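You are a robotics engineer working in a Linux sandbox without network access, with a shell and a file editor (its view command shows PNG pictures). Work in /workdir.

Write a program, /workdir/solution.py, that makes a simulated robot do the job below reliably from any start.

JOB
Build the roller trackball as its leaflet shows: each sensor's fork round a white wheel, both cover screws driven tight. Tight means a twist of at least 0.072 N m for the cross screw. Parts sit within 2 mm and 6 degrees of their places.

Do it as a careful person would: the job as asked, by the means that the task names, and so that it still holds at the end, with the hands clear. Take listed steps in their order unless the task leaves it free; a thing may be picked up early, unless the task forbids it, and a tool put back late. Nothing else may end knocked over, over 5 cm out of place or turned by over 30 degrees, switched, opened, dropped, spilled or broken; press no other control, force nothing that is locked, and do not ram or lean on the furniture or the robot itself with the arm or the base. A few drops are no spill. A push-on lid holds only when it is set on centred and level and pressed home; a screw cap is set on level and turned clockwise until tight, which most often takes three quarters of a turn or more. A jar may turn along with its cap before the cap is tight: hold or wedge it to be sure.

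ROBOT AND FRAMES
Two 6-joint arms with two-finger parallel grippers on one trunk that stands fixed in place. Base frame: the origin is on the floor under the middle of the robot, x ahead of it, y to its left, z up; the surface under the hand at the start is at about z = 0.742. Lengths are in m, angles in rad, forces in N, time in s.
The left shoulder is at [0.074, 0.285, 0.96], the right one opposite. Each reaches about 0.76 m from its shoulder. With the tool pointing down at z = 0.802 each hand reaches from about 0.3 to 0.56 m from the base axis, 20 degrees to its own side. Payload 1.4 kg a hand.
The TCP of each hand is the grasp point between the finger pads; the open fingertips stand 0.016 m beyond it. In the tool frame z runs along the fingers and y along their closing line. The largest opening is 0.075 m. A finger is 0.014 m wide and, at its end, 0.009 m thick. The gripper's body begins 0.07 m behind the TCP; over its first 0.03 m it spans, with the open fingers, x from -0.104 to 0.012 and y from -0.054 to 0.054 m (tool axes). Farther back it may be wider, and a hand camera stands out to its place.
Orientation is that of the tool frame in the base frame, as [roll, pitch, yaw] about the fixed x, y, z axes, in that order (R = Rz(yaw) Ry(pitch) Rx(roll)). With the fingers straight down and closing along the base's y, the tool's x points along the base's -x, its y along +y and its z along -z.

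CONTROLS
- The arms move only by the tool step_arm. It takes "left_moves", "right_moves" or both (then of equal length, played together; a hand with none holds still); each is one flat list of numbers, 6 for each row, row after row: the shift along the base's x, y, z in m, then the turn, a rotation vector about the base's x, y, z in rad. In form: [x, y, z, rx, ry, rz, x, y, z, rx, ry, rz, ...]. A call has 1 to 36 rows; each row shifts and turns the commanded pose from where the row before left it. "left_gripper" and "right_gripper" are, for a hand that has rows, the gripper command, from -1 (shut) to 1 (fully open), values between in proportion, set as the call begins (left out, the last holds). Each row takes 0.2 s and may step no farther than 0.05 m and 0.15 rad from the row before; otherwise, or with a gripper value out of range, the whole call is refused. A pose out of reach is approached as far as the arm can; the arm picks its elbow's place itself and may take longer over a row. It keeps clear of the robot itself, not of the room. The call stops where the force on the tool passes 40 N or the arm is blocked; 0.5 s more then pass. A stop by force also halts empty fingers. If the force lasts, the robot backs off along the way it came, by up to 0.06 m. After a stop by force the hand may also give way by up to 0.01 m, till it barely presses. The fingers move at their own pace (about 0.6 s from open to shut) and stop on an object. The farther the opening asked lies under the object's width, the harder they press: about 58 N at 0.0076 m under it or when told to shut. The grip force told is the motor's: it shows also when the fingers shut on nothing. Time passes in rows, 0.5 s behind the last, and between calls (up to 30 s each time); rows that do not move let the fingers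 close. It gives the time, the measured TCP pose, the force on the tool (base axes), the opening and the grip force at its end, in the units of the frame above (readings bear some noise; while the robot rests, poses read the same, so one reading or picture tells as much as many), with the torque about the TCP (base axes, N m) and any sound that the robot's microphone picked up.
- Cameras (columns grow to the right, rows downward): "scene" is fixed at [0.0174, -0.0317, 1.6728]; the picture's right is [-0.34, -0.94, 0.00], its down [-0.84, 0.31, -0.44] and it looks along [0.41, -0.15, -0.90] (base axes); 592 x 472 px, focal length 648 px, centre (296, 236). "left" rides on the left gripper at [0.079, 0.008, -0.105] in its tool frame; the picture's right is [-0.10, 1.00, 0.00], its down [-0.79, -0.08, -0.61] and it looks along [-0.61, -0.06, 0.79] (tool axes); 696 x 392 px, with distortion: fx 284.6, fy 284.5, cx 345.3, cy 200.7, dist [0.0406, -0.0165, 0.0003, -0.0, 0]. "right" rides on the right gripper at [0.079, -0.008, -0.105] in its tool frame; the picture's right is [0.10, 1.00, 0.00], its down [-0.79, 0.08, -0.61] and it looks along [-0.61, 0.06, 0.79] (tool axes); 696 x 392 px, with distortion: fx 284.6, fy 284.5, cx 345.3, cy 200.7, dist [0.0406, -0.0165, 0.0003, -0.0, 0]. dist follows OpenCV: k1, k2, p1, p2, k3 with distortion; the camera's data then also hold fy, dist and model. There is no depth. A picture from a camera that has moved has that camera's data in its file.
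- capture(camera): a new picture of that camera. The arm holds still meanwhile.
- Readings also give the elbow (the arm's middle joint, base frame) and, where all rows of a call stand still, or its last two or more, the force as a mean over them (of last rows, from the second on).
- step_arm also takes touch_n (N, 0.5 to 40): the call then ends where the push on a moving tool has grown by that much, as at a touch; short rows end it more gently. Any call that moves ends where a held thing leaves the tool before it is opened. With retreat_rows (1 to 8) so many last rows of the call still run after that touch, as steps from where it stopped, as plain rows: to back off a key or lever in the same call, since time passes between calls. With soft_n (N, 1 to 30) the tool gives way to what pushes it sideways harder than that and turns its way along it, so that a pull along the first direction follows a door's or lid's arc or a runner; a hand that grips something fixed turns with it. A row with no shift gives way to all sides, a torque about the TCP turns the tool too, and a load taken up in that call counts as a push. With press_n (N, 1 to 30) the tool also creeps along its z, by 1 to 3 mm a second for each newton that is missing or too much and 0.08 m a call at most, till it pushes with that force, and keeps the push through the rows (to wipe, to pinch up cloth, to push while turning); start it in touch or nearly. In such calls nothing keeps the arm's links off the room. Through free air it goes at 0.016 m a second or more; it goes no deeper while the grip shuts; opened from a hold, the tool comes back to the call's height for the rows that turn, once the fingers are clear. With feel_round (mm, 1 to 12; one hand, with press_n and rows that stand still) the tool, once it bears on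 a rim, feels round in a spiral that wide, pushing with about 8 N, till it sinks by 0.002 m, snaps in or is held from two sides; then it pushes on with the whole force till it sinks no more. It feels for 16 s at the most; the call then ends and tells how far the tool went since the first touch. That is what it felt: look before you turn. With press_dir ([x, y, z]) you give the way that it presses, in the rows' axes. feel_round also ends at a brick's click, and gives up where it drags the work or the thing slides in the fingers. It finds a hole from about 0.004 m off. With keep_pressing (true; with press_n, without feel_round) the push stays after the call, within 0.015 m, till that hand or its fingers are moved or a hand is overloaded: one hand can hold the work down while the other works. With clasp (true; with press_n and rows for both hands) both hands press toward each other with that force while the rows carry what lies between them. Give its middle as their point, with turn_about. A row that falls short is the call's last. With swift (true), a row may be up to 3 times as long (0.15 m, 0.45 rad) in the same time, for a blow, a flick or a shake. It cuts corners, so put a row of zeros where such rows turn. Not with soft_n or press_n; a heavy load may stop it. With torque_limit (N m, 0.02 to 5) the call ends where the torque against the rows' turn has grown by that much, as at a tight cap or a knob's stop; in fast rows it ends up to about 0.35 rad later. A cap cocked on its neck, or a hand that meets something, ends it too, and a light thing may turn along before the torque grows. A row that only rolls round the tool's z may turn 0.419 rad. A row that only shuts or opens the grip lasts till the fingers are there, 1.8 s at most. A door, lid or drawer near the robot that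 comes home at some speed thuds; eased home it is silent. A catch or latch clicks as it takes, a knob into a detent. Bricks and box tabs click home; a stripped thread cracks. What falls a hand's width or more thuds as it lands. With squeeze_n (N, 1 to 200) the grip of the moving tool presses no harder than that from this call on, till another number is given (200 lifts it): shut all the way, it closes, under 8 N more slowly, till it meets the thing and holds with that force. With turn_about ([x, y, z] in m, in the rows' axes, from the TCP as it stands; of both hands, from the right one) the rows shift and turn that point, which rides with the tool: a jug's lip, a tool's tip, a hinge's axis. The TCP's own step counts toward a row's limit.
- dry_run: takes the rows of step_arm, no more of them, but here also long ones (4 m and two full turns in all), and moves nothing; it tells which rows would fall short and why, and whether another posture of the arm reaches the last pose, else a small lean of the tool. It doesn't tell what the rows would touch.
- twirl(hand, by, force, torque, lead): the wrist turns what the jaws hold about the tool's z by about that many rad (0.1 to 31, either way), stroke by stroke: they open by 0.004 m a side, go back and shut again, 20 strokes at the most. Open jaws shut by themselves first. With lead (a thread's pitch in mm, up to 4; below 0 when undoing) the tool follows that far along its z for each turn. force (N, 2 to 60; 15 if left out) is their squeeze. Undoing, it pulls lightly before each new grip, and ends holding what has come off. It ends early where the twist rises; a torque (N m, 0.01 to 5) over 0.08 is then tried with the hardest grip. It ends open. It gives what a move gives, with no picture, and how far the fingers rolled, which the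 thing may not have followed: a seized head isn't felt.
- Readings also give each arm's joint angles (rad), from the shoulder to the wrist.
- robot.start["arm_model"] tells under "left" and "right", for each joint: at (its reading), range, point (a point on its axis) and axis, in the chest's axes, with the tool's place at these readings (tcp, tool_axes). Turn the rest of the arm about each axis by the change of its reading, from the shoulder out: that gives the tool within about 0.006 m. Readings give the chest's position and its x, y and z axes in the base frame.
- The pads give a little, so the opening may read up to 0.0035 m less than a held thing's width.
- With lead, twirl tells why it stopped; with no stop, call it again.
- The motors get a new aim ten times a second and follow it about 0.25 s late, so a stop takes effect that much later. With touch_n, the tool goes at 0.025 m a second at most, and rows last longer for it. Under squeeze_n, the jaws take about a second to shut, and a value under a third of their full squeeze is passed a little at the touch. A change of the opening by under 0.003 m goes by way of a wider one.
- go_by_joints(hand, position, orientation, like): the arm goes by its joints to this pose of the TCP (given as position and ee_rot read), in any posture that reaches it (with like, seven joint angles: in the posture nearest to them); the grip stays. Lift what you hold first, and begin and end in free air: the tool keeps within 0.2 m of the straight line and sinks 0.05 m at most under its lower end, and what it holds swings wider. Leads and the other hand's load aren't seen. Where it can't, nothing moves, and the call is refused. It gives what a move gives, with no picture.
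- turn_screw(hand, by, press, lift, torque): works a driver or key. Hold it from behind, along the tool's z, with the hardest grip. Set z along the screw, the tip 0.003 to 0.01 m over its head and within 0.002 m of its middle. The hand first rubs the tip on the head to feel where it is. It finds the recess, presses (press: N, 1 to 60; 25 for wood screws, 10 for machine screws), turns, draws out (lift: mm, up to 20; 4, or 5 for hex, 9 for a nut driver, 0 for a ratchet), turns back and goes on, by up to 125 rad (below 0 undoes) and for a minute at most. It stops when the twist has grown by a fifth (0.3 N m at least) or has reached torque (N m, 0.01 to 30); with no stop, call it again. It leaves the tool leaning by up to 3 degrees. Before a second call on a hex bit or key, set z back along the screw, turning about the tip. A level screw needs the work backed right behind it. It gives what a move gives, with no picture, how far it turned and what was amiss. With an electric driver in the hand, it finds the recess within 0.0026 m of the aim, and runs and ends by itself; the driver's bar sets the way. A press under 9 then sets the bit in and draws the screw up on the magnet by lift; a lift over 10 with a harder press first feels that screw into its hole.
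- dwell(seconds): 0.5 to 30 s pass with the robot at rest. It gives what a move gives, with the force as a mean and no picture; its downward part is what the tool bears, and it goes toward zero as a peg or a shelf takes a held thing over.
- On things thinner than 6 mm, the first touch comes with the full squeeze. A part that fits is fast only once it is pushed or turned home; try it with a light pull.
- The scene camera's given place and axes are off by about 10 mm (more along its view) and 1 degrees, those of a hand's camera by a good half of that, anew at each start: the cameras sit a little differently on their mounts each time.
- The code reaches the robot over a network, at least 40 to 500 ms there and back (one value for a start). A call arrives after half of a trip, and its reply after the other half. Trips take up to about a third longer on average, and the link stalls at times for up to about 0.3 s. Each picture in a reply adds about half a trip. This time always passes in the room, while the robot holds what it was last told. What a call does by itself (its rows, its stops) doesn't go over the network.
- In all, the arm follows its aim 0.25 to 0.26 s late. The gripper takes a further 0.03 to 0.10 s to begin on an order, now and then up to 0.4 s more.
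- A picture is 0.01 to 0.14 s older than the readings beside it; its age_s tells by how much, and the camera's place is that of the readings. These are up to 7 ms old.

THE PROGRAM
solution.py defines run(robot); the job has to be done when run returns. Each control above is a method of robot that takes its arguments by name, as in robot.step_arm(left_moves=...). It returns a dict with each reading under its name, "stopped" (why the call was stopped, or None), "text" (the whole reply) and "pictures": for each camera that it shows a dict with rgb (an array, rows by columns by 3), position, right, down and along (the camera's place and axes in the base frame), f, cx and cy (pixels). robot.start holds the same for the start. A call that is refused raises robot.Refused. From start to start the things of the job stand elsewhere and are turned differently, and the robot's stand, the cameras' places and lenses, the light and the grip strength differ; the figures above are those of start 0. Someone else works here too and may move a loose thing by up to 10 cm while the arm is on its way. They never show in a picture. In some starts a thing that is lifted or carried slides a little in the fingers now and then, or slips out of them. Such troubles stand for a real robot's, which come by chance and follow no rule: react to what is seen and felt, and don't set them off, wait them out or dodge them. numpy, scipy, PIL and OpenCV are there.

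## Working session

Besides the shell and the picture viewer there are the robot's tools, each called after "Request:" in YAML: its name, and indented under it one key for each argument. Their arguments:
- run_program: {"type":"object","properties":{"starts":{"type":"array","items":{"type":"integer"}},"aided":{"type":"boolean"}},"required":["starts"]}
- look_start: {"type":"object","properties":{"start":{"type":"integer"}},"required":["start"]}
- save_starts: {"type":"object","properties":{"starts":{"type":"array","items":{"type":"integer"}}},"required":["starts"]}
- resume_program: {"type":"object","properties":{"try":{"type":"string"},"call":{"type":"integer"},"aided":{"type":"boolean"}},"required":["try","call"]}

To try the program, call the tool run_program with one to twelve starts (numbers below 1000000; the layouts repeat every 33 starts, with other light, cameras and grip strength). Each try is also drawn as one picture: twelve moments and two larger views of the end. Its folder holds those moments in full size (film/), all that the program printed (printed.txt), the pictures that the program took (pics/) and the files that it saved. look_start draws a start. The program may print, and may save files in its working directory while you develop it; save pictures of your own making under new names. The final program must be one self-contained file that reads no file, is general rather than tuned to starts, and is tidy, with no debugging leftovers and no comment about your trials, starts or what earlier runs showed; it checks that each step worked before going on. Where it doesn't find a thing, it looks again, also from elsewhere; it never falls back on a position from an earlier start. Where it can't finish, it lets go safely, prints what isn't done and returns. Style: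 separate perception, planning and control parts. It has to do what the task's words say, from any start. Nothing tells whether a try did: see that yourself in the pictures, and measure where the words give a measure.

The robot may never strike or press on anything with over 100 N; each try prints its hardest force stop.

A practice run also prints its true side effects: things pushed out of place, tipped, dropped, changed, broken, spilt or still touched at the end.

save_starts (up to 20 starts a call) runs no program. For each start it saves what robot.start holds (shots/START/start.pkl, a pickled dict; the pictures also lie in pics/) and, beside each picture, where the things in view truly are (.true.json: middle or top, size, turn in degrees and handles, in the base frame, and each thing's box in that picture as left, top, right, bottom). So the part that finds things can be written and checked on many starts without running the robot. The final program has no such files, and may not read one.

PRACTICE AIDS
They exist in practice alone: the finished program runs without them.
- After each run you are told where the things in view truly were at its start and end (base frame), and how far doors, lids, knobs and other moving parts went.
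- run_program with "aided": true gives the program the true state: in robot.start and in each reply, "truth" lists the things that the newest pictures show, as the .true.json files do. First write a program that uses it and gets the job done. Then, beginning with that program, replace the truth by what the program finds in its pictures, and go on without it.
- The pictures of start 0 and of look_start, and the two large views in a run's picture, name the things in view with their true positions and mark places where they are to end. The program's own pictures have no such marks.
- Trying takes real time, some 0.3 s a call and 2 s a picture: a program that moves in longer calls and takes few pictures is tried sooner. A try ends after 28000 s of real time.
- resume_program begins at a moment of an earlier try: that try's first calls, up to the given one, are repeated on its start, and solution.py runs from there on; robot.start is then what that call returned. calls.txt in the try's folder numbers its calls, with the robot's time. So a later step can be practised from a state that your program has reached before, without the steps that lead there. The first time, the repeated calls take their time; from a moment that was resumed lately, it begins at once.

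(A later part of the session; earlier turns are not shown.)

```bash
cd /workdir && grep -n "== 4" runs/040_start0/trace.txt; sed -n '/== 4/,$p' runs/040_start0/trace.txt | grep -v "File\|^    \|\^\^\|^$" | cut -c1-150 | awk 'NR<=14 || /sensor|!!|push/' | head -90
```

```text
233:== 4 fit the sensors (call 136, t 325, real 464)
== 4 fit the sensors (call 136, t 325, real 464)
  take sensor 2 right tool z [-0.0, -0.0, -1.0] x [-0.99, 0.1, 0.0]
  #137 l move25 err [4.8 1.7 2.3 0.6 -0.9 0.1] at [254.9 421.7 982.3]
  #138 r move12 err [0.5 0.2 1.5 0.1 -0.0 -0.0] at [ 395.8 -298.3  810.4]
  #139 obs rest ok 0.93 n614 [0.8 -0.2 0.7 -0.0 -0.0 0.1]
  #139 obs sensor 2 FAIL 0.00 n0 [0.0 0.0 0.0 0.0 0.0 0.0]
!! #139 fit the sensors: the sensor 2 is not where it was expected
  #140 r move5 err [0.4 -0.3 1.8 -0.1 -0.2 0.0] at [ 395.8 -298.3  862.1]
  #141 r move10 err [0.9 1.2 0.1 0.1 -0.5 -0.0] at [ 242.5 -304.6  973.6]
  #143 r move6 err [0.6 -1.1 -0.4 0.0 0.0 0.1] at [ 320.2 -305.9  969.6]
  #145 r move6 err [0.1 -0.5 -1.3 0.0 0.1 0.0] at [ 398.3 -304.4  964.1]
  #147 r move11 err [-0.7 -1.4 0.4 -0.3 0.1 -0.2] at [ 400.3 -100.   964.7]
  #149 r move6 err [-0.5 0.4 -1.2 0.0 -0.1 -0.2] at [322.2 -99.3 956.7]
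  #151 r move6 err [0.2 1.2 -0.8 0.3 -0.3 -0.0] at [245.1 -99.1 969.2]
!! #171 fit the sensors: cannot find the sensor 2
!! #197 fit the sensors: cannot find the sensor 2
  #223 obs sensor 2 FAIL 0.37 n78 [-0.4 -0.0 0.2 0.0 -0.1 0.9]
  take sensor 1 right tool z [0.13, 0.12, -0.98] x [-0.73, -0.67, -0.17]
  #226 obs sensor 1 ok 0.89 n95 [-0.2 0.3 -0.1 -0.0 -0.0 0.0]
  #228 obs sensor 1 ok 0.71 n75 [-0.2 -0.2 0.2 -0.0 0.0 0.2]
  #234 held sensor 1 0.88 n83 | 0.91 n87 -> [-0.1 -0.0 0.3 0.2 -0.6 -0.1]
  #238 held sensor 1 0.49 n47 | 0.43 n38 -> [0.0 0.1 0.2 -0.0 0.1 0.0]
  #239 obs sensor 1 ok 0.85 n81 [-0.3 1.5 1.5 0.4 0.4 0.7]
  #239 SIDE sensor 1 ok in tool [1.1 -0.1 -1.7 0.3 0.4 -0.7] vs housing [-0.2 1.5 1.5 0.4 0.4 0.7]
  #241 held sensor 1 0.27 n25 | 0.27 n20
  #242 obs sensor 1 ok 0.51 n40 [-0.3 -0.2 0.2 -0.2 0.2 -0.0]
  #242 SIDE sensor 1 ok in tool [-0.0 -0.0 -0.1 0.2 -0.2 0.0] vs housing [-0.2 -0.1 0.1 -0.2 0.2 -0.0]
  #255 r move10 push err [2.0 1.2 -0.6 0.1 -0.7 0.1] at [ 308.2 -178.1  785. ]
  #256 r move7 push err [2.1 0.3 5.7 0.1 -0.3 -0.1] at [ 308.5 -178.7  784.3]
  #258 held sensor 1 0.33 n31 | 0.37 n35 -> [-0.0 -0.0 0.3 0.0 -0.0 -0.0]
  #259 obs sensor 1 ok 0.91 n81 [-0.1 0.4 0.4 0.5 -0.2 0.5]
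  #259 SIDE sensor 1 ok in tool [0.2 -0.0 -0.4 -0.2 0.5 -0.4] vs housing [-0.0 0.5 0.4 0.5 -0.1 0.5]
  #261 held sensor 1 0.36 n29 | 0.45 n41
  #262 obs sensor 1 ok 0.43 n34 [-0.2 -0.2 0.0 0.0 0.1 -0.1]
  #262 SIDE sensor 1 ok in tool [-0.1 -0.0 0.0 0.1 0.1 0.1] vs housing [-0.1 -0.1 0.0 0.1 0.1 -0.1]
  #274 r move10 push err [2.1 -0.4 -0.9 0.1 -0.5 -0.2] at [ 308.4 -178.3  784.5]
  #275 r move7 push err [1.7 0.8 5.2 -0.0 -0.1 0.1] at [ 308.3 -178.3  783.7]
  #277 held sensor 1 0.29 n28 | 0.31 n28
  #278 obs sensor 1 ok 0.88 n78 [-0.3 0.6 0.1 0.7 0.5 0.4]
  #278 SIDE sensor 1 ok in tool [0.3 -0.1 -0.1 0.4 0.7 -0.5] vs housing [-0.3 0.6 0.1 0.7 0.5 0.4]
  #280 held sensor 1 0.26 n25 | 0.30 n28
  #281 obs sensor 1 ok 0.44 n35 [-0.0 -0.5 -0.1 -0.1 -0.1 -0.1]
  #281 SIDE sensor 1 ok in tool [-0.3 0.0 0.1 -0.0 -0.0 0.1] vs housing [0.0 -0.4 -0.1 -0.1 -0.1 -0.1]
  #287 r move10 push err [0.8 0.6 -0.6 0.1 -0.3 -0.0] at [ 308.2 -178.8  784.8]
  #288 r move7 push err [2.1 0.6 5.5 -0.0 -0.1 -0.0] at [ 308.5 -179.1  783.9]
  #290 held sensor 1 0.28 n26 | 0.37 n35
  #291 obs sensor 1 ok 0.83 n74 [0.0 0.3 -0.2 -0.2 -0.1 0.3]
  #291 SIDE sensor 1 ok in tool [0.4 -0.0 0.1 -0.2 -0.2 -0.3] vs housing [0.0 0.3 -0.2 -0.2 -0.1 0.3]
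  #293 held sensor 1 0.26 n24 | 0.37 n34
  #294 obs sensor 1 ok 0.57 n45 [-0.2 -0.4 0.2 -0.1 0.1 0.1]
  #294 SIDE sensor 1 ok in tool [-0.2 -0.0 -0.1 0.1 -0.1 -0.0] vs housing [-0.1 -0.3 0.1 -0.1 0.1 0.0]
  #307 r move10 push err [0.9 0.6 4.6 0.2 -0.2 0.0] at [ 306.8 -177.8  790. ]
  #309 held sensor 1 0.37 n35 | 0.44 n41 -> [0.2 0.1 0.1 -0.2 0.1 0.1]
  #310 obs sensor 1 ok 0.96 n81 [0.0 0.0 0.0 -0.1 -0.1 0.4]
  #310 SIDE sensor 1 ok in tool [0.0 0.0 -0.0 -0.2 -0.0 -0.4] vs housing [0.0 0.0 0.0 -0.1 -0.1 0.4]
  #312 held sensor 1 0.29 n23 | 0.31 n28
  #313 obs sensor 1 ok 0.49 n38 [-0.3 -0.4 -0.1 -0.1 0.1 -0.1]
  #313 SIDE sensor 1 ok in tool [-0.1 -0.0 0.1 0.2 -0.1 0.2] vs housing [-0.2 -0.3 -0.1 -0.1 0.1 -0.2]
  #315 r move10 push err [0.9 0.4 4.4 0.1 -0.2 -0.0] at [ 307.8 -177.7  789.9]
  #317 held sensor 1 0.33 n31 | 0.40 n37 -> [0.1 0.1 0.0 -0.2 0.2 0.1]
  #318 obs sensor 1 ok 0.90 n78 [-0.1 -0.0 0.1 -0.1 0.0 0.2]
  #318 SIDE sensor 1 ok in tool [-0.0 -0.0 -0.1 0.0 -0.1 -0.2] vs housing [-0.1 -0.0 0.1 -0.1 0.0 0.2]
  #320 held sensor 1 0.25 n21 | 0.40 n36
  #321 obs sensor 1 ok 0.66 n51 [-0.2 -0.3 0.1 -0.4 -0.0 -0.1]
  #321 SIDE sensor 1 ok in tool [-0.1 -0.0 -0.0 0.0 -0.4 0.1] vs housing [-0.1 -0.3 0.0 -0.4 -0.0 -0.1]
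  #334 r move10 push err [0.8 0.7 -0.6 0.3 -0.3 0.1] at [ 308.5 -178.7  784.8]
  #335 r move7 push err [1.6 1.2 5.3 0.1 -0.4 -0.1] at [ 308.3 -178.4  783.7]
  #337 held sensor 1 0.25 n23 | 0.30 n28
  #338 obs sensor 1 ok 0.88 n79 [0.0 0.1 -0.1 0.8 -0.2 0.2]
  #338 SIDE sensor 1 ok in tool [-0.2 -0.0 0.2 -0.2 0.8 -0.1] vs housing [0.0 0.1 -0.1 0.8 -0.2 0.2]
  #340 held sensor 1 0.28 n22 | 0.42 n38
  #341 obs sensor 1 ok 0.46 n36 [-0.2 -0.5 0.1 -0.2 0.0 -0.0]
  #341 SIDE sensor 1 ok in tool [-0.3 -0.0 -0.0 0.0 -0.2 0.1] vs housing [-0.1 -0.4 0.1 -0.2 0.0 -0.0]
  #354 r move10 push err [0.4 0.4 4.6 0.1 -0.2 0.1] at [ 306.2 -177.1  790. ]
!! #355 fit the sensors: the sensor 1 does not go into its seat
  take sensor 1 right tool z [0.16, 0.09, -0.98] x [-0.91, -0.38, -0.18]
  #361 held sensor 1 0.32 n31 | 0.40 n37 -> [0.3 0.1 0.2 -0.2 0.0 0.1]
  #362 obs sensor 1 ok 0.89 n78 [-0.2 -0.0 0.3 -0.4 0.2 0.0]
  #362 SIDE sensor 1 ok in tool [0.1 -0.0 -0.3 0.1 -0.4 -0.0] vs housing [-0.1 0.0 0.3 -0.4 0.2 -0.0]
  #364 held sensor 1 0.29 n28 | 0.35 n32
  #365 obs sensor 1 ok 0.47 n36 [-0.2 -0.3 -0.1 -0.1 0.1 -0.0]
  #365 SIDE sensor 1 ok in tool [-0.1 -0.0 0.1 0.1 -0.1 0.1] vs housing [-0.1 -0.3 -0.1 -0.1 0.1 -0.1]
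  #372 r move10 push err [0.8 0.3 -0.9 0.1 -0.3 -0.1] at [ 307.8 -178.   784.5]
  #373 r move7 push err [1.8 1.1 5.2 0.2 -0.5 0.0] at [ 307.8 -177.7  783.7]
  #375 held sensor 1 0.28 n27 | 0.30 n27
  #376 obs sensor 1 ok 0.86 n75 [-0.1 0.2 0.1 0.2 -0.0 0.1]
  #376 SIDE sensor 1 ok in tool [0.0 -0.0 -0.1 -0.0 0.2 -0.1] vs housing [-0.0 0.1 0.1 0.2 -0.0 0.1]
  #378 held sensor 1 0.39 n37 | 0.44 n35
  #379 obs sensor 1 ok 0.37 n30 [-0.1 -0.6 -0.1 0.1 -0.1 0.0]
  #379 SIDE sensor 1 ok in tool [-0.4 0.0 0.1 -0.1 0.1 0.0] vs housing [-0.0 -0.5 -0.1 0.1 -0.1 0.0]
```

View /workdir/runs/040_start0/film.png

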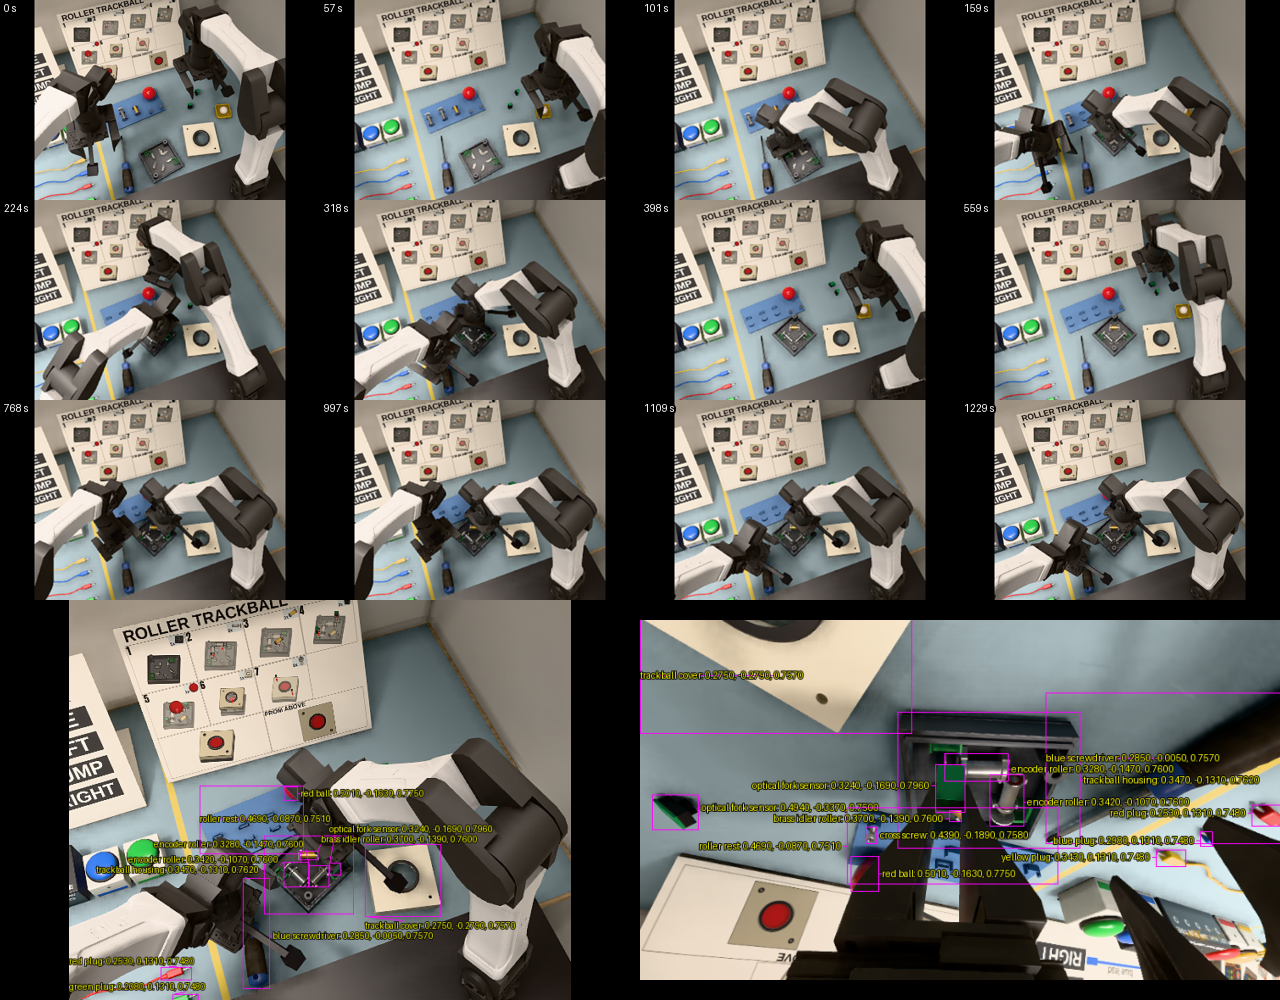

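```bash
cd /workdir && for s in 2 3 5 7 8 10 12; do echo "=== $s"; sed -n '/== 2/,/== 8/p' runs/040_start$s/trace.txt | grep -E "take |push|release" | sed 's/ err / /; s/ at \[.*//; s/r move//; s/l move//' | awk '/take/{printf "\n%s", $0; next} {printf " |%s", $0}' | sed 's/  */ /g; s/ tool z/ z/; s/push //g; s/ [-0-9.]* [-0-9.]* [-0-9.]*\]/]/g; s/release[a-z ]*[0-9]*/OK/' | cut -c1-330; done
```

```text
=== 2

 take encoder roller 2 right z [0.34, -0.02, -0.94] x [-0.94, 0.04, -0.34] | #69 10 [0.2 -0.0 0.7] | #70 4 [0.5 -0.4 1.2] | OK
 take encoder roller 1 left z [0.5, -0.02, -0.87] x [-0.87, 0.04, -0.5] | #98 10 [0.0 -0.4 0.6] | #99 4 [-0.2 -0.2 1.1] | OK
 take idler roller right z [0.34, -0.02, -0.94] x [-0.94, 0.05, -0.34] | #120 10 [-0.3 0.3 0.1] | #121 4 [0.4 0.4 0.6] | OK
 take sensor 2 right z [0.16, 0.08, -0.98] x [-0.88, -0.43, -0.17] | #151 10 [-0.3 0.0 -3.1] | #152 6 [-0.6 -0.9 3.5] | OK
 take sensor 1 right z [-0.0, 0.0, -1.0] x [-0.39, 0.92, 0.0] | #177 10 [0.2 -0.6 -1.3] | arm.slide(leaning, shift(z=-above_seat() - 1 * MM) @ leaning, pace=2 * MM, push=4.0) | self.follow(self.line(goals, pace), push) | self.send(commands + [commands[-1]] * 2 + [slack if else slack + load], **self.jaws(opening))
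 take sensor 1 right z [0.01, -0.0, -1.0] x [0.82, -0.57, 0.01] | #191 10 [-0.1 -0.4 -1.5] | arm.slide(leaning, shift(z=-above_seat() - 1 * MM) @ leaning, pace=2 * MM, push=4.0) | self.follow(self.line(goals, pace), push) | self.send(commands + [commands[-1]] * 2 + [slack if else slack + load], **self.jaws(opening))
 take sensor 1 right z [0.02, -0.01, -1.0] x [0.84, -0.55, 0.02] | #205 10 [-0.7 0.4 3.1] | #213 10 [-0.1 -0.1 3.2] | #221 10 [-0.2 0.0 -0.4] | #222 7 [-0.7 -0.4 2.7] | OK
 take ball right z [0.33, 0.09, -0.94] x [-0.9, -0.25, -0.34] | #268 9 [-0.9 -0.5 1.4] | #269 4 [1.0 0.2 1.2] | OK
 take cover right z [-0.0, -0.0, -1.0] x [-0.99, 0.14, 0.0] | #313 10 [-0.4 -0.6 4.7] | #328 10 [-1.2 -0.3 3.9] | #347 10 [-0.4 -0.9 4.4] | #366 10 [1.2 -0.6 1.3] | #367 4 [0.4 -0.2 1.6] | OK
 take screw 2 right z [-0.0, -0.0, -1.0] x [-0.67, 0.74, -0.0] | #403 10 [-1.0 -0.7 1.5] | #404 8 [1.4 0.1 1.2] | OK
 take screw 1 right z [-0.0, -0.0, -1.0] x [-0.46, 0.89, -0.0] | #439 10 [-0.8 0.2 1.9] | #440 8 [0.9 0.2 1.8] | OK
=== 3

 take encoder roller 1 left z [0.34, 0.01, -0.94] x [-0.94, -0.03, -0.34] | #63 10 [0.4 0.0 1.1] | #64 4 [-0.2 -0.3 1.4] | OK
 take encoder roller 2 right z [0.34, 0.01, -0.94] x [-0.94, -0.02, -0.34] | #90 10 [-0.3 0.3 0.8] | #91 4 [1.3 -0.7 1.4] | OK
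 take idler roller left z [0.34, 0.01, -0.94] x [-0.94, -0.02, -0.34] | #121 10 [1.3 0.1 0.6] | #122 4 [0.1 -0.1 1.0] | OK
 take sensor 1 right z [0.13, -0.11, -0.98] x [-0.76, 0.63, -0.17] | #143 10 [0.6 -1.0 3.1] | #152 10 [0.3 -0.7 2.9] | #160 10 [-0.1 -0.3 -2.8] | #161 6 [-1.4 1.7 0.9] | OK
 take sensor 2 left z [0.0, -0.0, -1.0] x [0.16, 0.99, -0.0] | #190 10 [-0.1 0.6 -1.7] | #191 6 [-0.9 -0.5 0.8] | OK
 take ball right z [0.0, 0.0, -1.0] x [-0.26, -0.97, -0.0] | #223 9 [-0.3 0.1 0.7] | #224 4 [-0.2 0.5 -0.1] | OK
 take cover right z [-0.0, -0.0, -1.0] x [-0.3, -0.95, 0.0] | #252 10 [-0.8 -0.4 0.7] | #253 4 [-0.4 0.2 1.3] | OK
 take screw 2 right z [-0.0, -0.0, -1.0] x [-0.86, -0.51, 0.0] | #281 10 [0.4 -0.3 -2.1] | #282 6 [-0.1 0.4 1.2] | OK
 take screw 1 right z [-0.0, -0.0, -1.0] x [-0.7, -0.72, 0.0] | #316 10 [1.5 0.9 5.1] | #324 10 [0.5 0.4 5.0] | #334 10 [0.3 0.7 0.3] | arm.slide(leaning, shift(z=-above_seat() - 1 * MM) @ leaning, pace=2 * MM, push=4.0) | self.follow(self.line(goals, pace), push) | self.send(commands + [commands[-1]] * 2 + [slack if else slack 
=== 5

 take encoder roller 1 left z [0.34, 0.01, -0.94] x [-0.94, -0.03, -0.34] | #48 10 [-0.0 0.0 1.0] | #49 4 [0.4 0.1 1.4] | OK
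 take encoder roller 2 right z [0.33, 0.21, -0.92] x [-0.94, 0.04, -0.33] | #72 10 [0.1 0.3 0.9] | #73 4 [-0.6 0.5 1.5] | OK
 take idler roller right z [0.34, 0.01, -0.94] x [-0.94, -0.03, -0.34] | #102 10 [-0.4 -0.0 1.0] | #103 4 [-0.3 0.6 1.3] | OK
 take sensor 2 right z [0.0, -0.0, -1.0] x [-0.9, -0.43, -0.0] | #128 10 [-0.2 -0.2 -1.4] | #129 6 [0.5 -1.4 4.6] | #136 10 [0.0 -0.4 -3.4] | #137 5 [0.1 -0.8 1.0] | OK
 take sensor 1 right z [0.0, -0.0, -1.0] x [-0.8, -0.61, -0.0] | #166 10 [-0.1 0.3 1.0] | #167 7 [-0.2 -0.2 -2.2] | OK
 take ball right z [0.29, 0.17, -0.94] x [-0.81, -0.48, -0.34] | #202 9 [-0.5 -0.0 0.9] | #203 4 [0.2 0.4 0.7] | OK
 take cover right z [-0.0, -0.0, -1.0] x [-1.0, 0.07, 0.0] | #227 10 [-0.6 -0.4 0.6] | #228 4 [-0.1 -0.1 0.6] | OK
 take screw 2 right z [-0.0, -0.0, -1.0] x [-0.73, 0.68, 0.0] | self.send(commands + [commands[-1]] * 2 + [slack if else slack + load], **self.jaws(opening))
 take screw 2 right z [-0.01, -0.01, -1.0] x [-0.68, -0.74, 0.02] | self.send(commands + [commands[-1]] * 2 + [slack if else slack + load], **self.jaws(opening))
 take screw 2 right z [-0.02, -0.01, -1.0] x [-0.67, -0.74, 0.02] | #273 10 [0.1 -0.0 -2.4] | #274 6 [-0.1 -0.3 2.2] | OK
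 take screw 1 right z [-0.0, -0.0, -1.0] x [0.29, -0.96, -0.0] | #296 10 [-0.1 0.0 -1.6] | #297 6 [0.6 -0.2 1.2] | OK
=== 7

 take encoder roller 1 left z [0.34, 0.06, -0.94] x [-0.93, -0.16, -0.34] | #63 10 [-0.1 -0.2 0.8] | #64 4 [-0.8 -0.9 1.2] | OK
 take encoder roller 2 left z [0.34, 0.06, -0.94] x [-0.93, -0.16, -0.34] | #87 10 [-0.3 0.1 0.8] | #88 4 [0.6 0.5 1.3] | OK
 take idler roller left z [0.34, 0.06, -0.94] x [-0.93, -0.16, -0.34] | #113 10 [-0.5 0.4 0.6] | #114 4 [1.0 0.3 1.0] | OK
 take sensor 1 right z [0.11, 0.13, -0.98] x [-0.62, -0.76, -0.17] | #143 10 [-0.2 -0.5 -1.5] | #144 6 [-0.3 -1.3 0.4] | OK
 take sensor 2 right z [-0.0, 0.0, -1.0] x [-1.0, -0.07, 0.0] | #168 10 [-0.1 -0.4 3.4] | #175 10 [-0.5 -0.8 -1.5] | #176 7 [0.8 0.5 1.2] | OK
 take ball left z [0.43, -0.25, -0.87] x [-0.75, 0.43, -0.5] | #211 9 [0.1 0.1 0.8] | #212 4 [0.2 0.1 1.2] | OK
 take cover right z [-0.0, -0.0, -1.0] x [-0.97, -0.24, 0.0] | #236 10 [-0.5 -0.2 -0.3] | #237 4 [-0.2 0.6 -0.3] | OK
 take screw 2 right z [-0.0, -0.0, -1.0] x [-0.41, 0.91, -0.0] | self.follow(self.line(goals, pace), push) | self.send(commands + [commands[-1]] * 2 + [slack if else slack + load], **self.jaws(opening))
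=== 8

 take encoder roller 2 right z [0.34, 0.03, -0.94] x [-0.94, -0.1, -0.34] | #63 10 [-0.1 0.5 1.1] | #64 4 [0.2 -0.2 1.5] | OK
 take encoder roller 1 left z [0.34, 0.03, -0.94] x [-0.94, -0.09, -0.34] | #89 10 [-0.0 0.1 1.0] | #90 4 [0.9 0.4 1.2] | OK
 take idler roller right z [0.34, 0.03, -0.94] x [-0.94, -0.09, -0.34] | #114 10 [-0.8 0.0 0.7] | #115 4 [-0.1 0.4 1.1] | OK
 take sensor 1 right z [0.0, 0.0, -1.0] x [0.24, -0.97, -0.0] | #138 10 [-0.1 -0.1 -0.8] | #139 8 [-0.1 -0.6 0.8] | OK
 take sensor 2 right z [0.12, -0.12, -0.98] x [-0.69, 0.71, -0.17] | #171 10 [-0.2 -0.2 -1.7] | #172 7 [1.4 0.6 1.0] | OK
 take ball right z [0.33, 0.09, -0.94] x [-0.91, -0.23, -0.34] | #199 9 [-0.8 0.0 0.5] | #200 4 [-0.4 0.5 0.6] | OK
 take cover right z [-0.0, -0.0, -1.0] x [-0.98, -0.18, 0.0] | self.send(commands + [commands[-1]] * 2 + [slack if else slack + load], **self.jaws(opening))
=== 10

 take encoder roller 1 left z [0.34, -0.03, -0.94] x [-0.94, 0.08, -0.34] | #104 10 [-0.5 0.1 0.7] | #105 4 [-0.1 -0.1 1.1] | OK
 take encoder roller 2 right z [0.34, -0.03, -0.94] x [-0.94, 0.08, -0.34] | #128 10 [0.0 0.3 0.9] | #129 4 [0.2 -0.2 1.4] | OK
 take idler roller right z [0.34, -0.03, -0.94] x [-0.94, 0.08, -0.34] | #154 10 [0.1 -0.4 0.4] | #155 4 [0.5 0.0 0.9] | OK
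 take sensor 1 right z [0.0, -0.0, -1.0] x [-0.76, -0.65, 0.0] | #183 10 [0.3 -0.2 -1.8] | #184 7 [-0.9 -0.3 0.5] | OK
 take sensor 2 right z [0.17, 0.03, -0.98] x [-0.97, -0.15, -0.17] | #210 10 [-0.6 -0.3 -1.7] | #211 7 [2.1 -0.6 1.5] | OK
 take ball right z [-0.0, -0.0, -1.0] x [-0.51, -0.86, 0.0] | #237 9 [-0.5 0.4 0.6] | #238 4 [-0.0 0.3 0.9] | OK
 take cover right z [-0.0, -0.0, -1.0] x [-0.01, -1.0, 0.0] | #263 10 [0.3 -0.1 0.1] | #264 4 [0.2 0.0 0.4] | OK
 take screw 2 right z [-0.0, -0.0, -1.0] x [-0.98, -0.17, 0.0] | #291 10 [-0.3 -0.1 -2.8] | #292 6 [0.1 0.0 1.3] | OK
 take screw 1 right z [-0.0, -0.0, -1.0] x [-0.9, -0.43, 0.0] | #315 10 [0.0 0.5 -2.0] | #316 6 [-0.5 -0.4 2.0] | OK
=== 12

 take encoder roller 1 left z [0.34, 0.0, -0.94] x [-0.94, -0.0, -0.34] | #66 10 [-0.3 -0.1 0.5] | #67 4 [-0.8 -0.6 1.0] | OK
 take encoder roller 2 right z [0.34, 0.0, -0.94] x [-0.94, -0.0, -0.34] | #96 10 [-0.1 0.3 0.9] | #97 4 [-0.0 0.4 1.4] | OK
 take idler roller right z [0.34, 0.0, -0.94] x [-0.94, -0.0, -0.34] | self.send(commands + [commands[-1]] * 2 + [slack if else slack + load], **self.jaws(opening))
 take idler roller right z [-0.19, 0.34, -0.92] x [-0.09, -0.94, -0.33] | #132 10 [-0.5 -0.7 1.0] | #133 4 [0.1 -0.1 1.4] | OK
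 take sensor 2 right z [-0.16, -0.07, -0.98] x [-0.91, -0.37, 0.17] | self.send(commands + [commands[-1]] * 2 + [slack if else slack + load], **self.jaws(opening))
 take sensor 2 right z [-0.13, -0.11, -0.99] x [-0.7, -0.69, 0.17] | #163 10 [-0.2 -0.5 3.2] | #171 10 [-0.2 -0.3 4.0] | #181 10 [-0.9 0.2 -1.5] | #182 6 [-0.4 0.7 1.1] | OK
 take sensor 1 right z [-0.06, -0.16, -0.98] x [-0.32, -0.93, 0.17] | self.send(commands + [commands[-1]] * 2 + [slack if else slack + load], **self.jaws(opening))
 take sensor 1 right z [-0.13, -0.11, -0.98] x [-0.71, -0.69, 0.18] | self.send(commands + [commands[-1]] * 2 + [slack if else slack + load], **self.jaws(opening))
 take sensor 1 right z [-0.14, -0.13, -0.98] x [-0.71, -0.68, 0.18] | self.send(commands + [commands[-1]] * 2 + [slack if else slack + load], **self.jaws(opening))
 take sensor 1 right z [-0.13, -0.12, -0.98] x [-0.71, -0.68, 0.18] | self.send(commands + [commands[-1]] * 2 + [slack if else slack + load], **self.jaws(opening))
 take sensor 1 right z [-0.13, -0.12, -0.98] x [-0.71, -0.68, 0.18] | self.send(commands + [commands[-1]] * 2 + [slack if else slack + load], **self.jaws(opening))
```

```bash
cd /workdir && sed -n '/== 8/,$p' runs/040_start10/trace.txt | grep -E "STROKE|!!|SIDE|held" | cut -c1-330 | sed 's/  */ /g; s/\[ /[/g' | head -70
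```

```text
 #330 held screwdriver 0.57 n161 | 0.60 n167 -> [-0.5 -0.1 -0.1 -0.0 -0.1 0.0]
 #332 held screwdriver 0.54 n152 | 0.58 n160
 #344 held screwdriver 0.48 n160 | 0.51 n169 -> [0.0 0.0 0.2 -0.3 0.1 0.1]
 #348 held screwdriver 0.52 n179 | 0.52 n179 -> [0.0 -0.1 -0.0 -0.0 0.1 -0.0]
 #349 SIDE screwdriver ok in tool [-0.8 0.0 1.4 0.0 0.2 0.1] vs housing [1.0 -1.1 -0.1 0.1 -0.0 0.3]
 #351 held screwdriver 0.50 n172 | 0.52 n177
 #352 SIDE screwdriver ok in tool [-0.1 -0.0 0.0 0.0 0.1 0.1] vs housing [-0.0 -0.1 -0.0 0.1 -0.0 0.1]
 #364 STROKE False aimed [2.6 0.7 7.9] -3[-0.1 -0.6 1.2] -2[-0.5 -0.7 0.8] 22[1.1 -1.1 1.4] 20[1.6 -0.8 0.1] 25[1.8 -1.2 0.2] 25[2.1 -1.9 -0.1] 30[2.1 -2.8 -0.3] 27[2.2 -2.9 -0.4] 29[1.3 -3.3 -0.1] -4[2.1 -2.1 0.7] head [40.8 -41.5 52.8] open 28.6 [(0.784, -58.0), (0.785, 109.0)]
 #367 held screwdriver 0.51 n177 | 0.53 n185
 #379 STROKE False aimed [2.1 0.7 6. ] -1[0.7 -0.3 1.4] -3[-0.2 -0.4 -0.2] 21[0.8 -0.2 0. ] 25[1.9 -0.1 -0. ] 26[2.8 -0.9 -0.1] 31[2.8 -1.7 -0.3] 21[2.6 -1.4 -0.4] 23[2.4 -2.1 -0.2] 29[1.5 -3.3 -0.2] -6[2.3 -2.4 0.4] head [40.8 -41.8 52.5] open 28.6 [(0.784, 124.0), (0.785, 109.0)]
 #382 held screwdriver 0.51 n180 | 0.58 n202
 #392 STROKE False aimed [0.8 -0.1 3.5] -5[0.2 0.1 1.3] -4[-0.3 0.3 -0.2] 24[1.2 -0. -0. ] 23[1.9 0.3 -0.1] 23[2.5 -0.4 -0.3] 27[2.6 -1. -0.5] 25[2.3 -1.8 -0.3] 27[1. -3. -0.5] -8[2.1 -2.4 0.4] head [40.6 -41.6 52. ] open 28.6 [(0.784, -53.0), (0.785, 109.0)]
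 #395 held screwdriver 0.53 n186 | 0.53 n185
 #412 STROKE False aimed [2.3 1.8 7.8] -5[0.2 -0.1 2. ] -5[0.6 -0.4 -0.2] 19[1.6 -0.3 0.1] 24[2.5 -0.7 0.1] 27[3. -0.8 -0.1] 25[3.2 -1.5 -0.3] 25[3. -2.4 -0.2] 26[1.6 -3.6 -0.4] -7[2. -2.6 0.4] head [40.9 -41.8 51.6] open 28.6 [(0.783, 127.0), (0.785, 109.0)]
 #415 held screwdriver 0.40 n140 | 0.56 n192 -> [-2.9 -0.1 0.3 -0.1 0.7 0.1]
 #419 STROKE False aimed [2.7 0.8 8. ] -4[-0.3 -1.4 0.6] -5[0.5 -2.4 -3. ] -5[0.1 -2.2 -2.4] head [40.9 -41.8 51.6] open 28.6 [(0.783, 127.0), (0.785, 109.0)]
 #422 held screwdriver 0.52 n179 | 0.56 n191
 #433 STROKE False aimed [1.1 0.9 6.5] -3[-1.5 -1.1 0. ] -5[-1.8 -1.4 -0.4] 20[-0.6 -0.9 -0.1] 29[0.2 0.1 -0.2] 23[1.1 1.2 -0.3] 26[2.2 0.7 -0.3] 27[3. 0.2 -0.5] 24[2.9 -1.1 -0.7] -8[4.5 0.6 0.5] head [40. -42.8 51.1] open 28.6 [(0.783, -52.0), (0.785, 109.0)]
 #436 held screwdriver 0.52 n177 | 0.60 n203
 #441 STROKE False aimed [1. 0.4 4.2] -4[-0.2 -0.8 -0.2] -2[0.7 0. -3.4] -3[1. 0.2 -2.8] head [40. -42.8 51.1] open 28.6 [(0.783, -54.0), (0.785, 109.0)]
 #444 held screwdriver 0.55 n188 | 0.58 n198
 #454 STROKE False aimed [1.5 1.4 6.7] -3[-0.9 -0.1 0.6] -3[-1.4 -0.1 0.1] 19[-0.7 1.4 0.2] 20[0.6 2.7 0.2] 26[2.3 2.9 0.1] 26[3.1 2.3 -0.1] 23[4.3 1.5 -0. ] 23[4.4 0.1 -0.4] -6[6.3 0.9 0.7] head [39.2 -43. 50.7] open 28.6 [(0.782, 133.0), (0.785, 109.0)]
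 #457 held screwdriver 0.51 n176 | 0.54 n186
 #467 STROKE False aimed [2.2 1.3 8.2] -3[-0.8 -0.3 0.4] -4[-1.4 -0.2 0.1] 27[-0. 0.7 -0. ] 23[1.2 2.2 -0.1] 20[3.5 3.2 -0. ] 22[4.9 3. -0.2] 24[6.1 1.7 -0.2] 29[6.1 -0.3 -0.3] -10[8.3 0.7 0.7] head [38.3 -43.3 50.3] open 28.6 [(0.782, -44.0), (0.785, 109.0)]
 #470 held screwdriver 0.53 n180 | 0.58 n199
 #479 STROKE False aimed [3.1 1.5 9.5] -3[-0.7 -0.4 0.7] -3[-1.6 -0.4 -0.1] 22[0.2 1.3 0.3] 27[1.9 3.2 0.3] 28[4.2 4.2 0. ] 25[5.9 3.9 0. ] -7[6.7 5. 0.6] head [38.3 -43.3 50.3] open 28.6 [(0.782, -163.0), (0.785, 109.0)]
 #482 held screwdriver 0.53 n183 | 0.57 n195
 #491 STROKE False aimed [1.5 1.5 6.3] -1[-0.9 -0.2 1.3] -1[-1.7 -0.7 -0.4] 27[-0.7 1. -0.2] 25[0.6 3.3 -0.2] 21[2.6 5.2 -0.3] 25[2.9 4.1 -0.7] 23[-0.2 5.3 -5.9] -8[0.6 6.8 -5.7] head [38.3 -43.3 50.3] open 28.6 [(0.782, 104.0), (0.785, 109.0)]
 #494 held screwdriver 0.56 n191 | 0.60 n200
 #503 STROKE False aimed [2.6 -0.4 7.3] -1[0.1 -2.3 1. ] -1[-1.4 -2.5 -0.9] 29[-1.2 -1.1 -0.8] 23[-0.3 1.7 -0.7] 21[1.3 4. -0.9] 21[3.7 5.1 -0.9] -6[4.5 6.2 -0.3] head [38.3 -43.3 50.3] open 28.6 [(0.781, -14.0), (0.785, 109.0)]
 #506 held screwdriver 0.53 n180 | 0.57 n194
 #516 STROKE False aimed [2.7 1.4 6.5] -1[0.3 0.4 1. ] -0[-0.9 -0.1 -1. ] 22[-0.2 1.4 -0.9] 25[1.3 3.2 -1. ] 27[3.9 4. -0.9] 24[5.7 3.9 -1.2] 27[7.3 2.2 -1.3] -7[8.2 3.3 -0.7] head [38.3 -43.3 50.3] open 28.6 [(0.781, -162.0), (0.785, 109.0)]
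 #519 held screwdriver 0.52 n179 | 0.58 n197
 #523 STROKE False aimed [1.2 0.8 7.6] -0[-2. -0.7 0.4] -1[-6.4 -2.3 -6. ] 0[-6.3 -1.9 -5.6] head [38.3 -43.3 50.3] open 28.6 [(0.781, -162.0), (0.785, 109.0)]
 #526 held screwdriver 0.54 n184 | 0.58 n192
 #536 STROKE False aimed [3.5 0. 8. ] -2[0.9 -2. 1.4] -4[-0.4 -3. -1.2] 23[-0.8 -1. -0.9] 26[-0.2 1.6 -1. ] 15[1.5 3.4 -1.2] 21[3.3 4.4 -1.4] -7[3.9 5.6 -0.8] head [38.3 -43.3 50.3] open 28.6 [(0.781, 79.0), (0.785, 109.0)]
 #539 held screwdriver 0.51 n175 | 0.56 n190
 #544 STROKE False aimed [1.2 1.9 6.9] -4[-1. 0.4 2. ] -2[-5.5 -1.5 -5.9] -5[-5.2 -2. -5.5] head [38.3 -43.3 50.3] open 28.6 [(0.781, 79.0), (0.785, 109.0)]
 #547 held screwdriver 0.50 n172 | 0.56 n192
 #553 STROKE False aimed [1.7 -1.2 7.4] -0[-1.2 -2.7 0. ] 1[-4. -5.1 -6. ] 1[-4.3 -4.8 -5.5] head [38.3 -43.3 50.3] open 28.6 [(0.781, 79.0), (0.785, 109.0)]
 #556 held screwdriver 0.53 n180 | 0.56 n190
 #566 STROKE False aimed [4. 1.8 7.4] -1[1.5 -0.2 1.4] 0[-0.5 -0.4 -1.4] 26[0.8 0.8 -1.3] 24[2.2 2.4 -1.4] 28[4.1 3.3 -1.5] 27[5.5 3.2 -1.6] 27[6.5 1.9 -1.6] 28[6.1 -0.2 -1.7] -7[7.7 1.5 -0.4] head [38.1 -43.5 49.2] open 28.6 [(0.78, -99.0), (0.785, 109.0)]
 #569 held screwdriver 0.33 n113 | 0.51 n177 -> [-1.5 0.1 -1.8 0.0 -2.6 0.0]
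 #574 STROKE False aimed [4.1 1.6 12.6] -3[-1.5 -1.5 -0.3] -5[-3.3 -2.2 -4. ] -4[-3.5 -2.2 -3.4] head [38.1 -43.5 49.2] open 28.7 [(0.78, -99.0), (0.785, 109.0)]
 #577 held screwdriver 0.58 n199 | 0.56 n192
 #580 STROKE False aimed [1.2 1.6 7.2] -4[-2.1 -0.3 -0.1] -6[-4.2 -0.9 -3.7] -3[-3.9 -0.4 -3.2] head [38.1 -43.5 49.2] open 28.7 [(0.78, -99.0), (0.785, 109.0)]
 #583 held screwdriver 0.57 n196 | 0.55 n187
 #591 STROKE False aimed [1.7 -0. 7.1] -4[-0.8 -2. 0.8] -6[-1.3 -2.1 0.4] 18[-1.4 -0.1 0.4] 22[-0.3 2.3 0.6] 22[1.4 4.5 0.5] 25[3.7 5.8 0.2] -14[3.8 7.4 1. ] head [38.1 -43.5 49.2] open 28.7 [(0.78, 143.0), (0.785, 109.0)]
 #594 held screwdriver 0.40 n137 | 0.55 n192 -> [-1.6 -0.2 0.5 0.3 -1.6 0.2]
 #606 STROKE False aimed [2.3 1.9 5.6] -3[-0.1 -0.3 -0. ] -4[-0.9 -0.1 -0.4] 22[0. 1.7 -0.2] 28[1.4 2.5 -0.4] 28[0.3 2.4 -0.3] 28[0.5 3.2 -0.4] 31[0.4 3.9 -0.6] 24[0.5 4.4 -0.3] 28[0.5 4.1 -0.7] -7[1.6 6. 0.4] head [37.6 -43.7 48.7] open 28.6 [(0.78, 79.0), (0.785, 109.0)]
 #609 held screwdriver 0.56 n195 | 0.57 n194
 #614 STROKE False aimed [1.9 0.7 6.3] -2[-0.8 -1.1 -0. ] -5[-2.9 -2.3 -4. ] -2[-2.7 -1.9 -3.4] head [37.6 -43.7 48.7] open 28.6 [(0.78, 79.0), (0.785, 109.0)]
 #617 held screwdriver 0.53 n184 | 0.53 n183
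 #621 STROKE False aimed [0.9 1.5 6.6] -6[-1.6 -0.1 0.9] -2[-4.4 -1.1 -4.1] -3[-4.1 -0.5 -3.6] head [37.6 -43.7 48.7] open 28.6 [(0.78, 79.0), (0.785, 109.0)]
 #624 held screwdriver 0.56 n193 | 0.56 n192
 #628 STROKE False aimed [1.3 -0.1 6.4] -5[-1.6 -2. -0.3] -4[-3.5 -3.5 -4. ] -4[-3.2 -3.4 -3.3] head [37.6 -43.7 48.7] open 28.6 [(0.78, 79.0), (0.785, 109.0)]
 #631 held screwdriver 0.54 n186 | 0.56 n190
 #638 STROKE False aimed [2.6 1. 5.8] 0[-1.1 -0.2 -1.1] -1[-2.5 -0.9 -3.9] -0[-2.4 -0.6 -3.5] head [37.6 -43.7 48.7] open 28.6 [(0.78, 79.0), (0.785, 109.0)]
 #641 held screwdriver 0.54 n187 | 0.55 n191
 #648 STROKE False aimed [0.2 0.7 6.4] -4[-2.8 -0.8 -0.3] -3[-4.7 -1.8 -4.1] -2[-4.7 -1.6 -3.4] head [37.6 -43.7 48.7] open 28.6 [(0.78, 79.0), (0.785, 109.0)]
 #651 held screwdriver 0.56 n192 | 0.55 n189
 #668 STROKE False aimed [3.7 -0.4 7.4] -5[0.7 -2.3 0.5] -3[0.2 -2.7 0.1] 26[0.5 -4. 0.2] 27[-0.2 -3.8 0.4] 32[-0.9 -3.4 0.2] 30[-1.3 -2.8 0.1] 32[-1.4 -1.5 0.3] 27[-1.5 -1.1 0.2] 34[-1. 0.6 0.3] 32[-0.9 0.6 0.2] 31[-1.1 0.8 0.1] -10[-1.1 3.6 0.8] head [37.9 -45.2 48.5] open 28.6 [(0.78, 75.0), (0.785, 109.0)]
 #671 held screwdriver 0.54 n188 | 0.56 n190
 #679 STROKE False aimed [1.3 0.6 4.7] -2[-0.2 -1. 0.7] -3[-0.7 -1.2 0.2] 22[-0.6 -1.7 0.4] 26[-0.9 -2. 0.7] 24[-7.4 -3.8 -3.2] -8[-7.5 -3.1 -2.9] head [37.9 -45.2 48.5] open 28.6 [(0.78, 74.0), (0.785, 109.0)]
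 #682 held screwdriver 0.55 n189 | 0.55 n190
 #686 STROKE False aimed [1.8 1.4 8.3] -3[-1.7 -0.4 0.2] -6[-3.8 -1.3 -3.6] -4[-3.5 -0.7 -3.1] head [37.9 -45.2 48.5] open 28.6 [(0.78, 74.0), (0.785, 109.0)]
 #689 held screwdriver 0.56 n191 | 0.58 n194
 #693 STROKE False aimed [1.7 0.2 6.4] -6[-1.3 -0.9 0.7] -3[-3.9 -1.7 -3.9] -2[-3.8 -1.8 -3.5] head [37.9 -45.2 48.5] open 28.6 [(0.78, 74.0), (0.785, 109.0)]
 #696 held screwdriver 0.57 n195 | 0.57 n193
 #711 STROKE False aimed [2.4 1.3 6.1] -3[-0.4 0.2 0.2] -3[-0.6 -0.2 -0.2] 21[-1. -0.9 0. ] 27[-1. -1. 0.2] 25[-1.8 -0.4 0.1] 28[-1.9 0.9 -0.2] 31[-1.5 2. -0.2] 31[-1.4 2.6 -0.2] 32[-1.2 2.8 -0.1] 28[-1. 3.2 -0.6] 29[-1.3 3.3 -0.2] -5[-0.5 4.6 0.6] head [37.6 -45.4 48.2] open 28.6 [(0.78, 72.0), (0.785, 109.0)]
```

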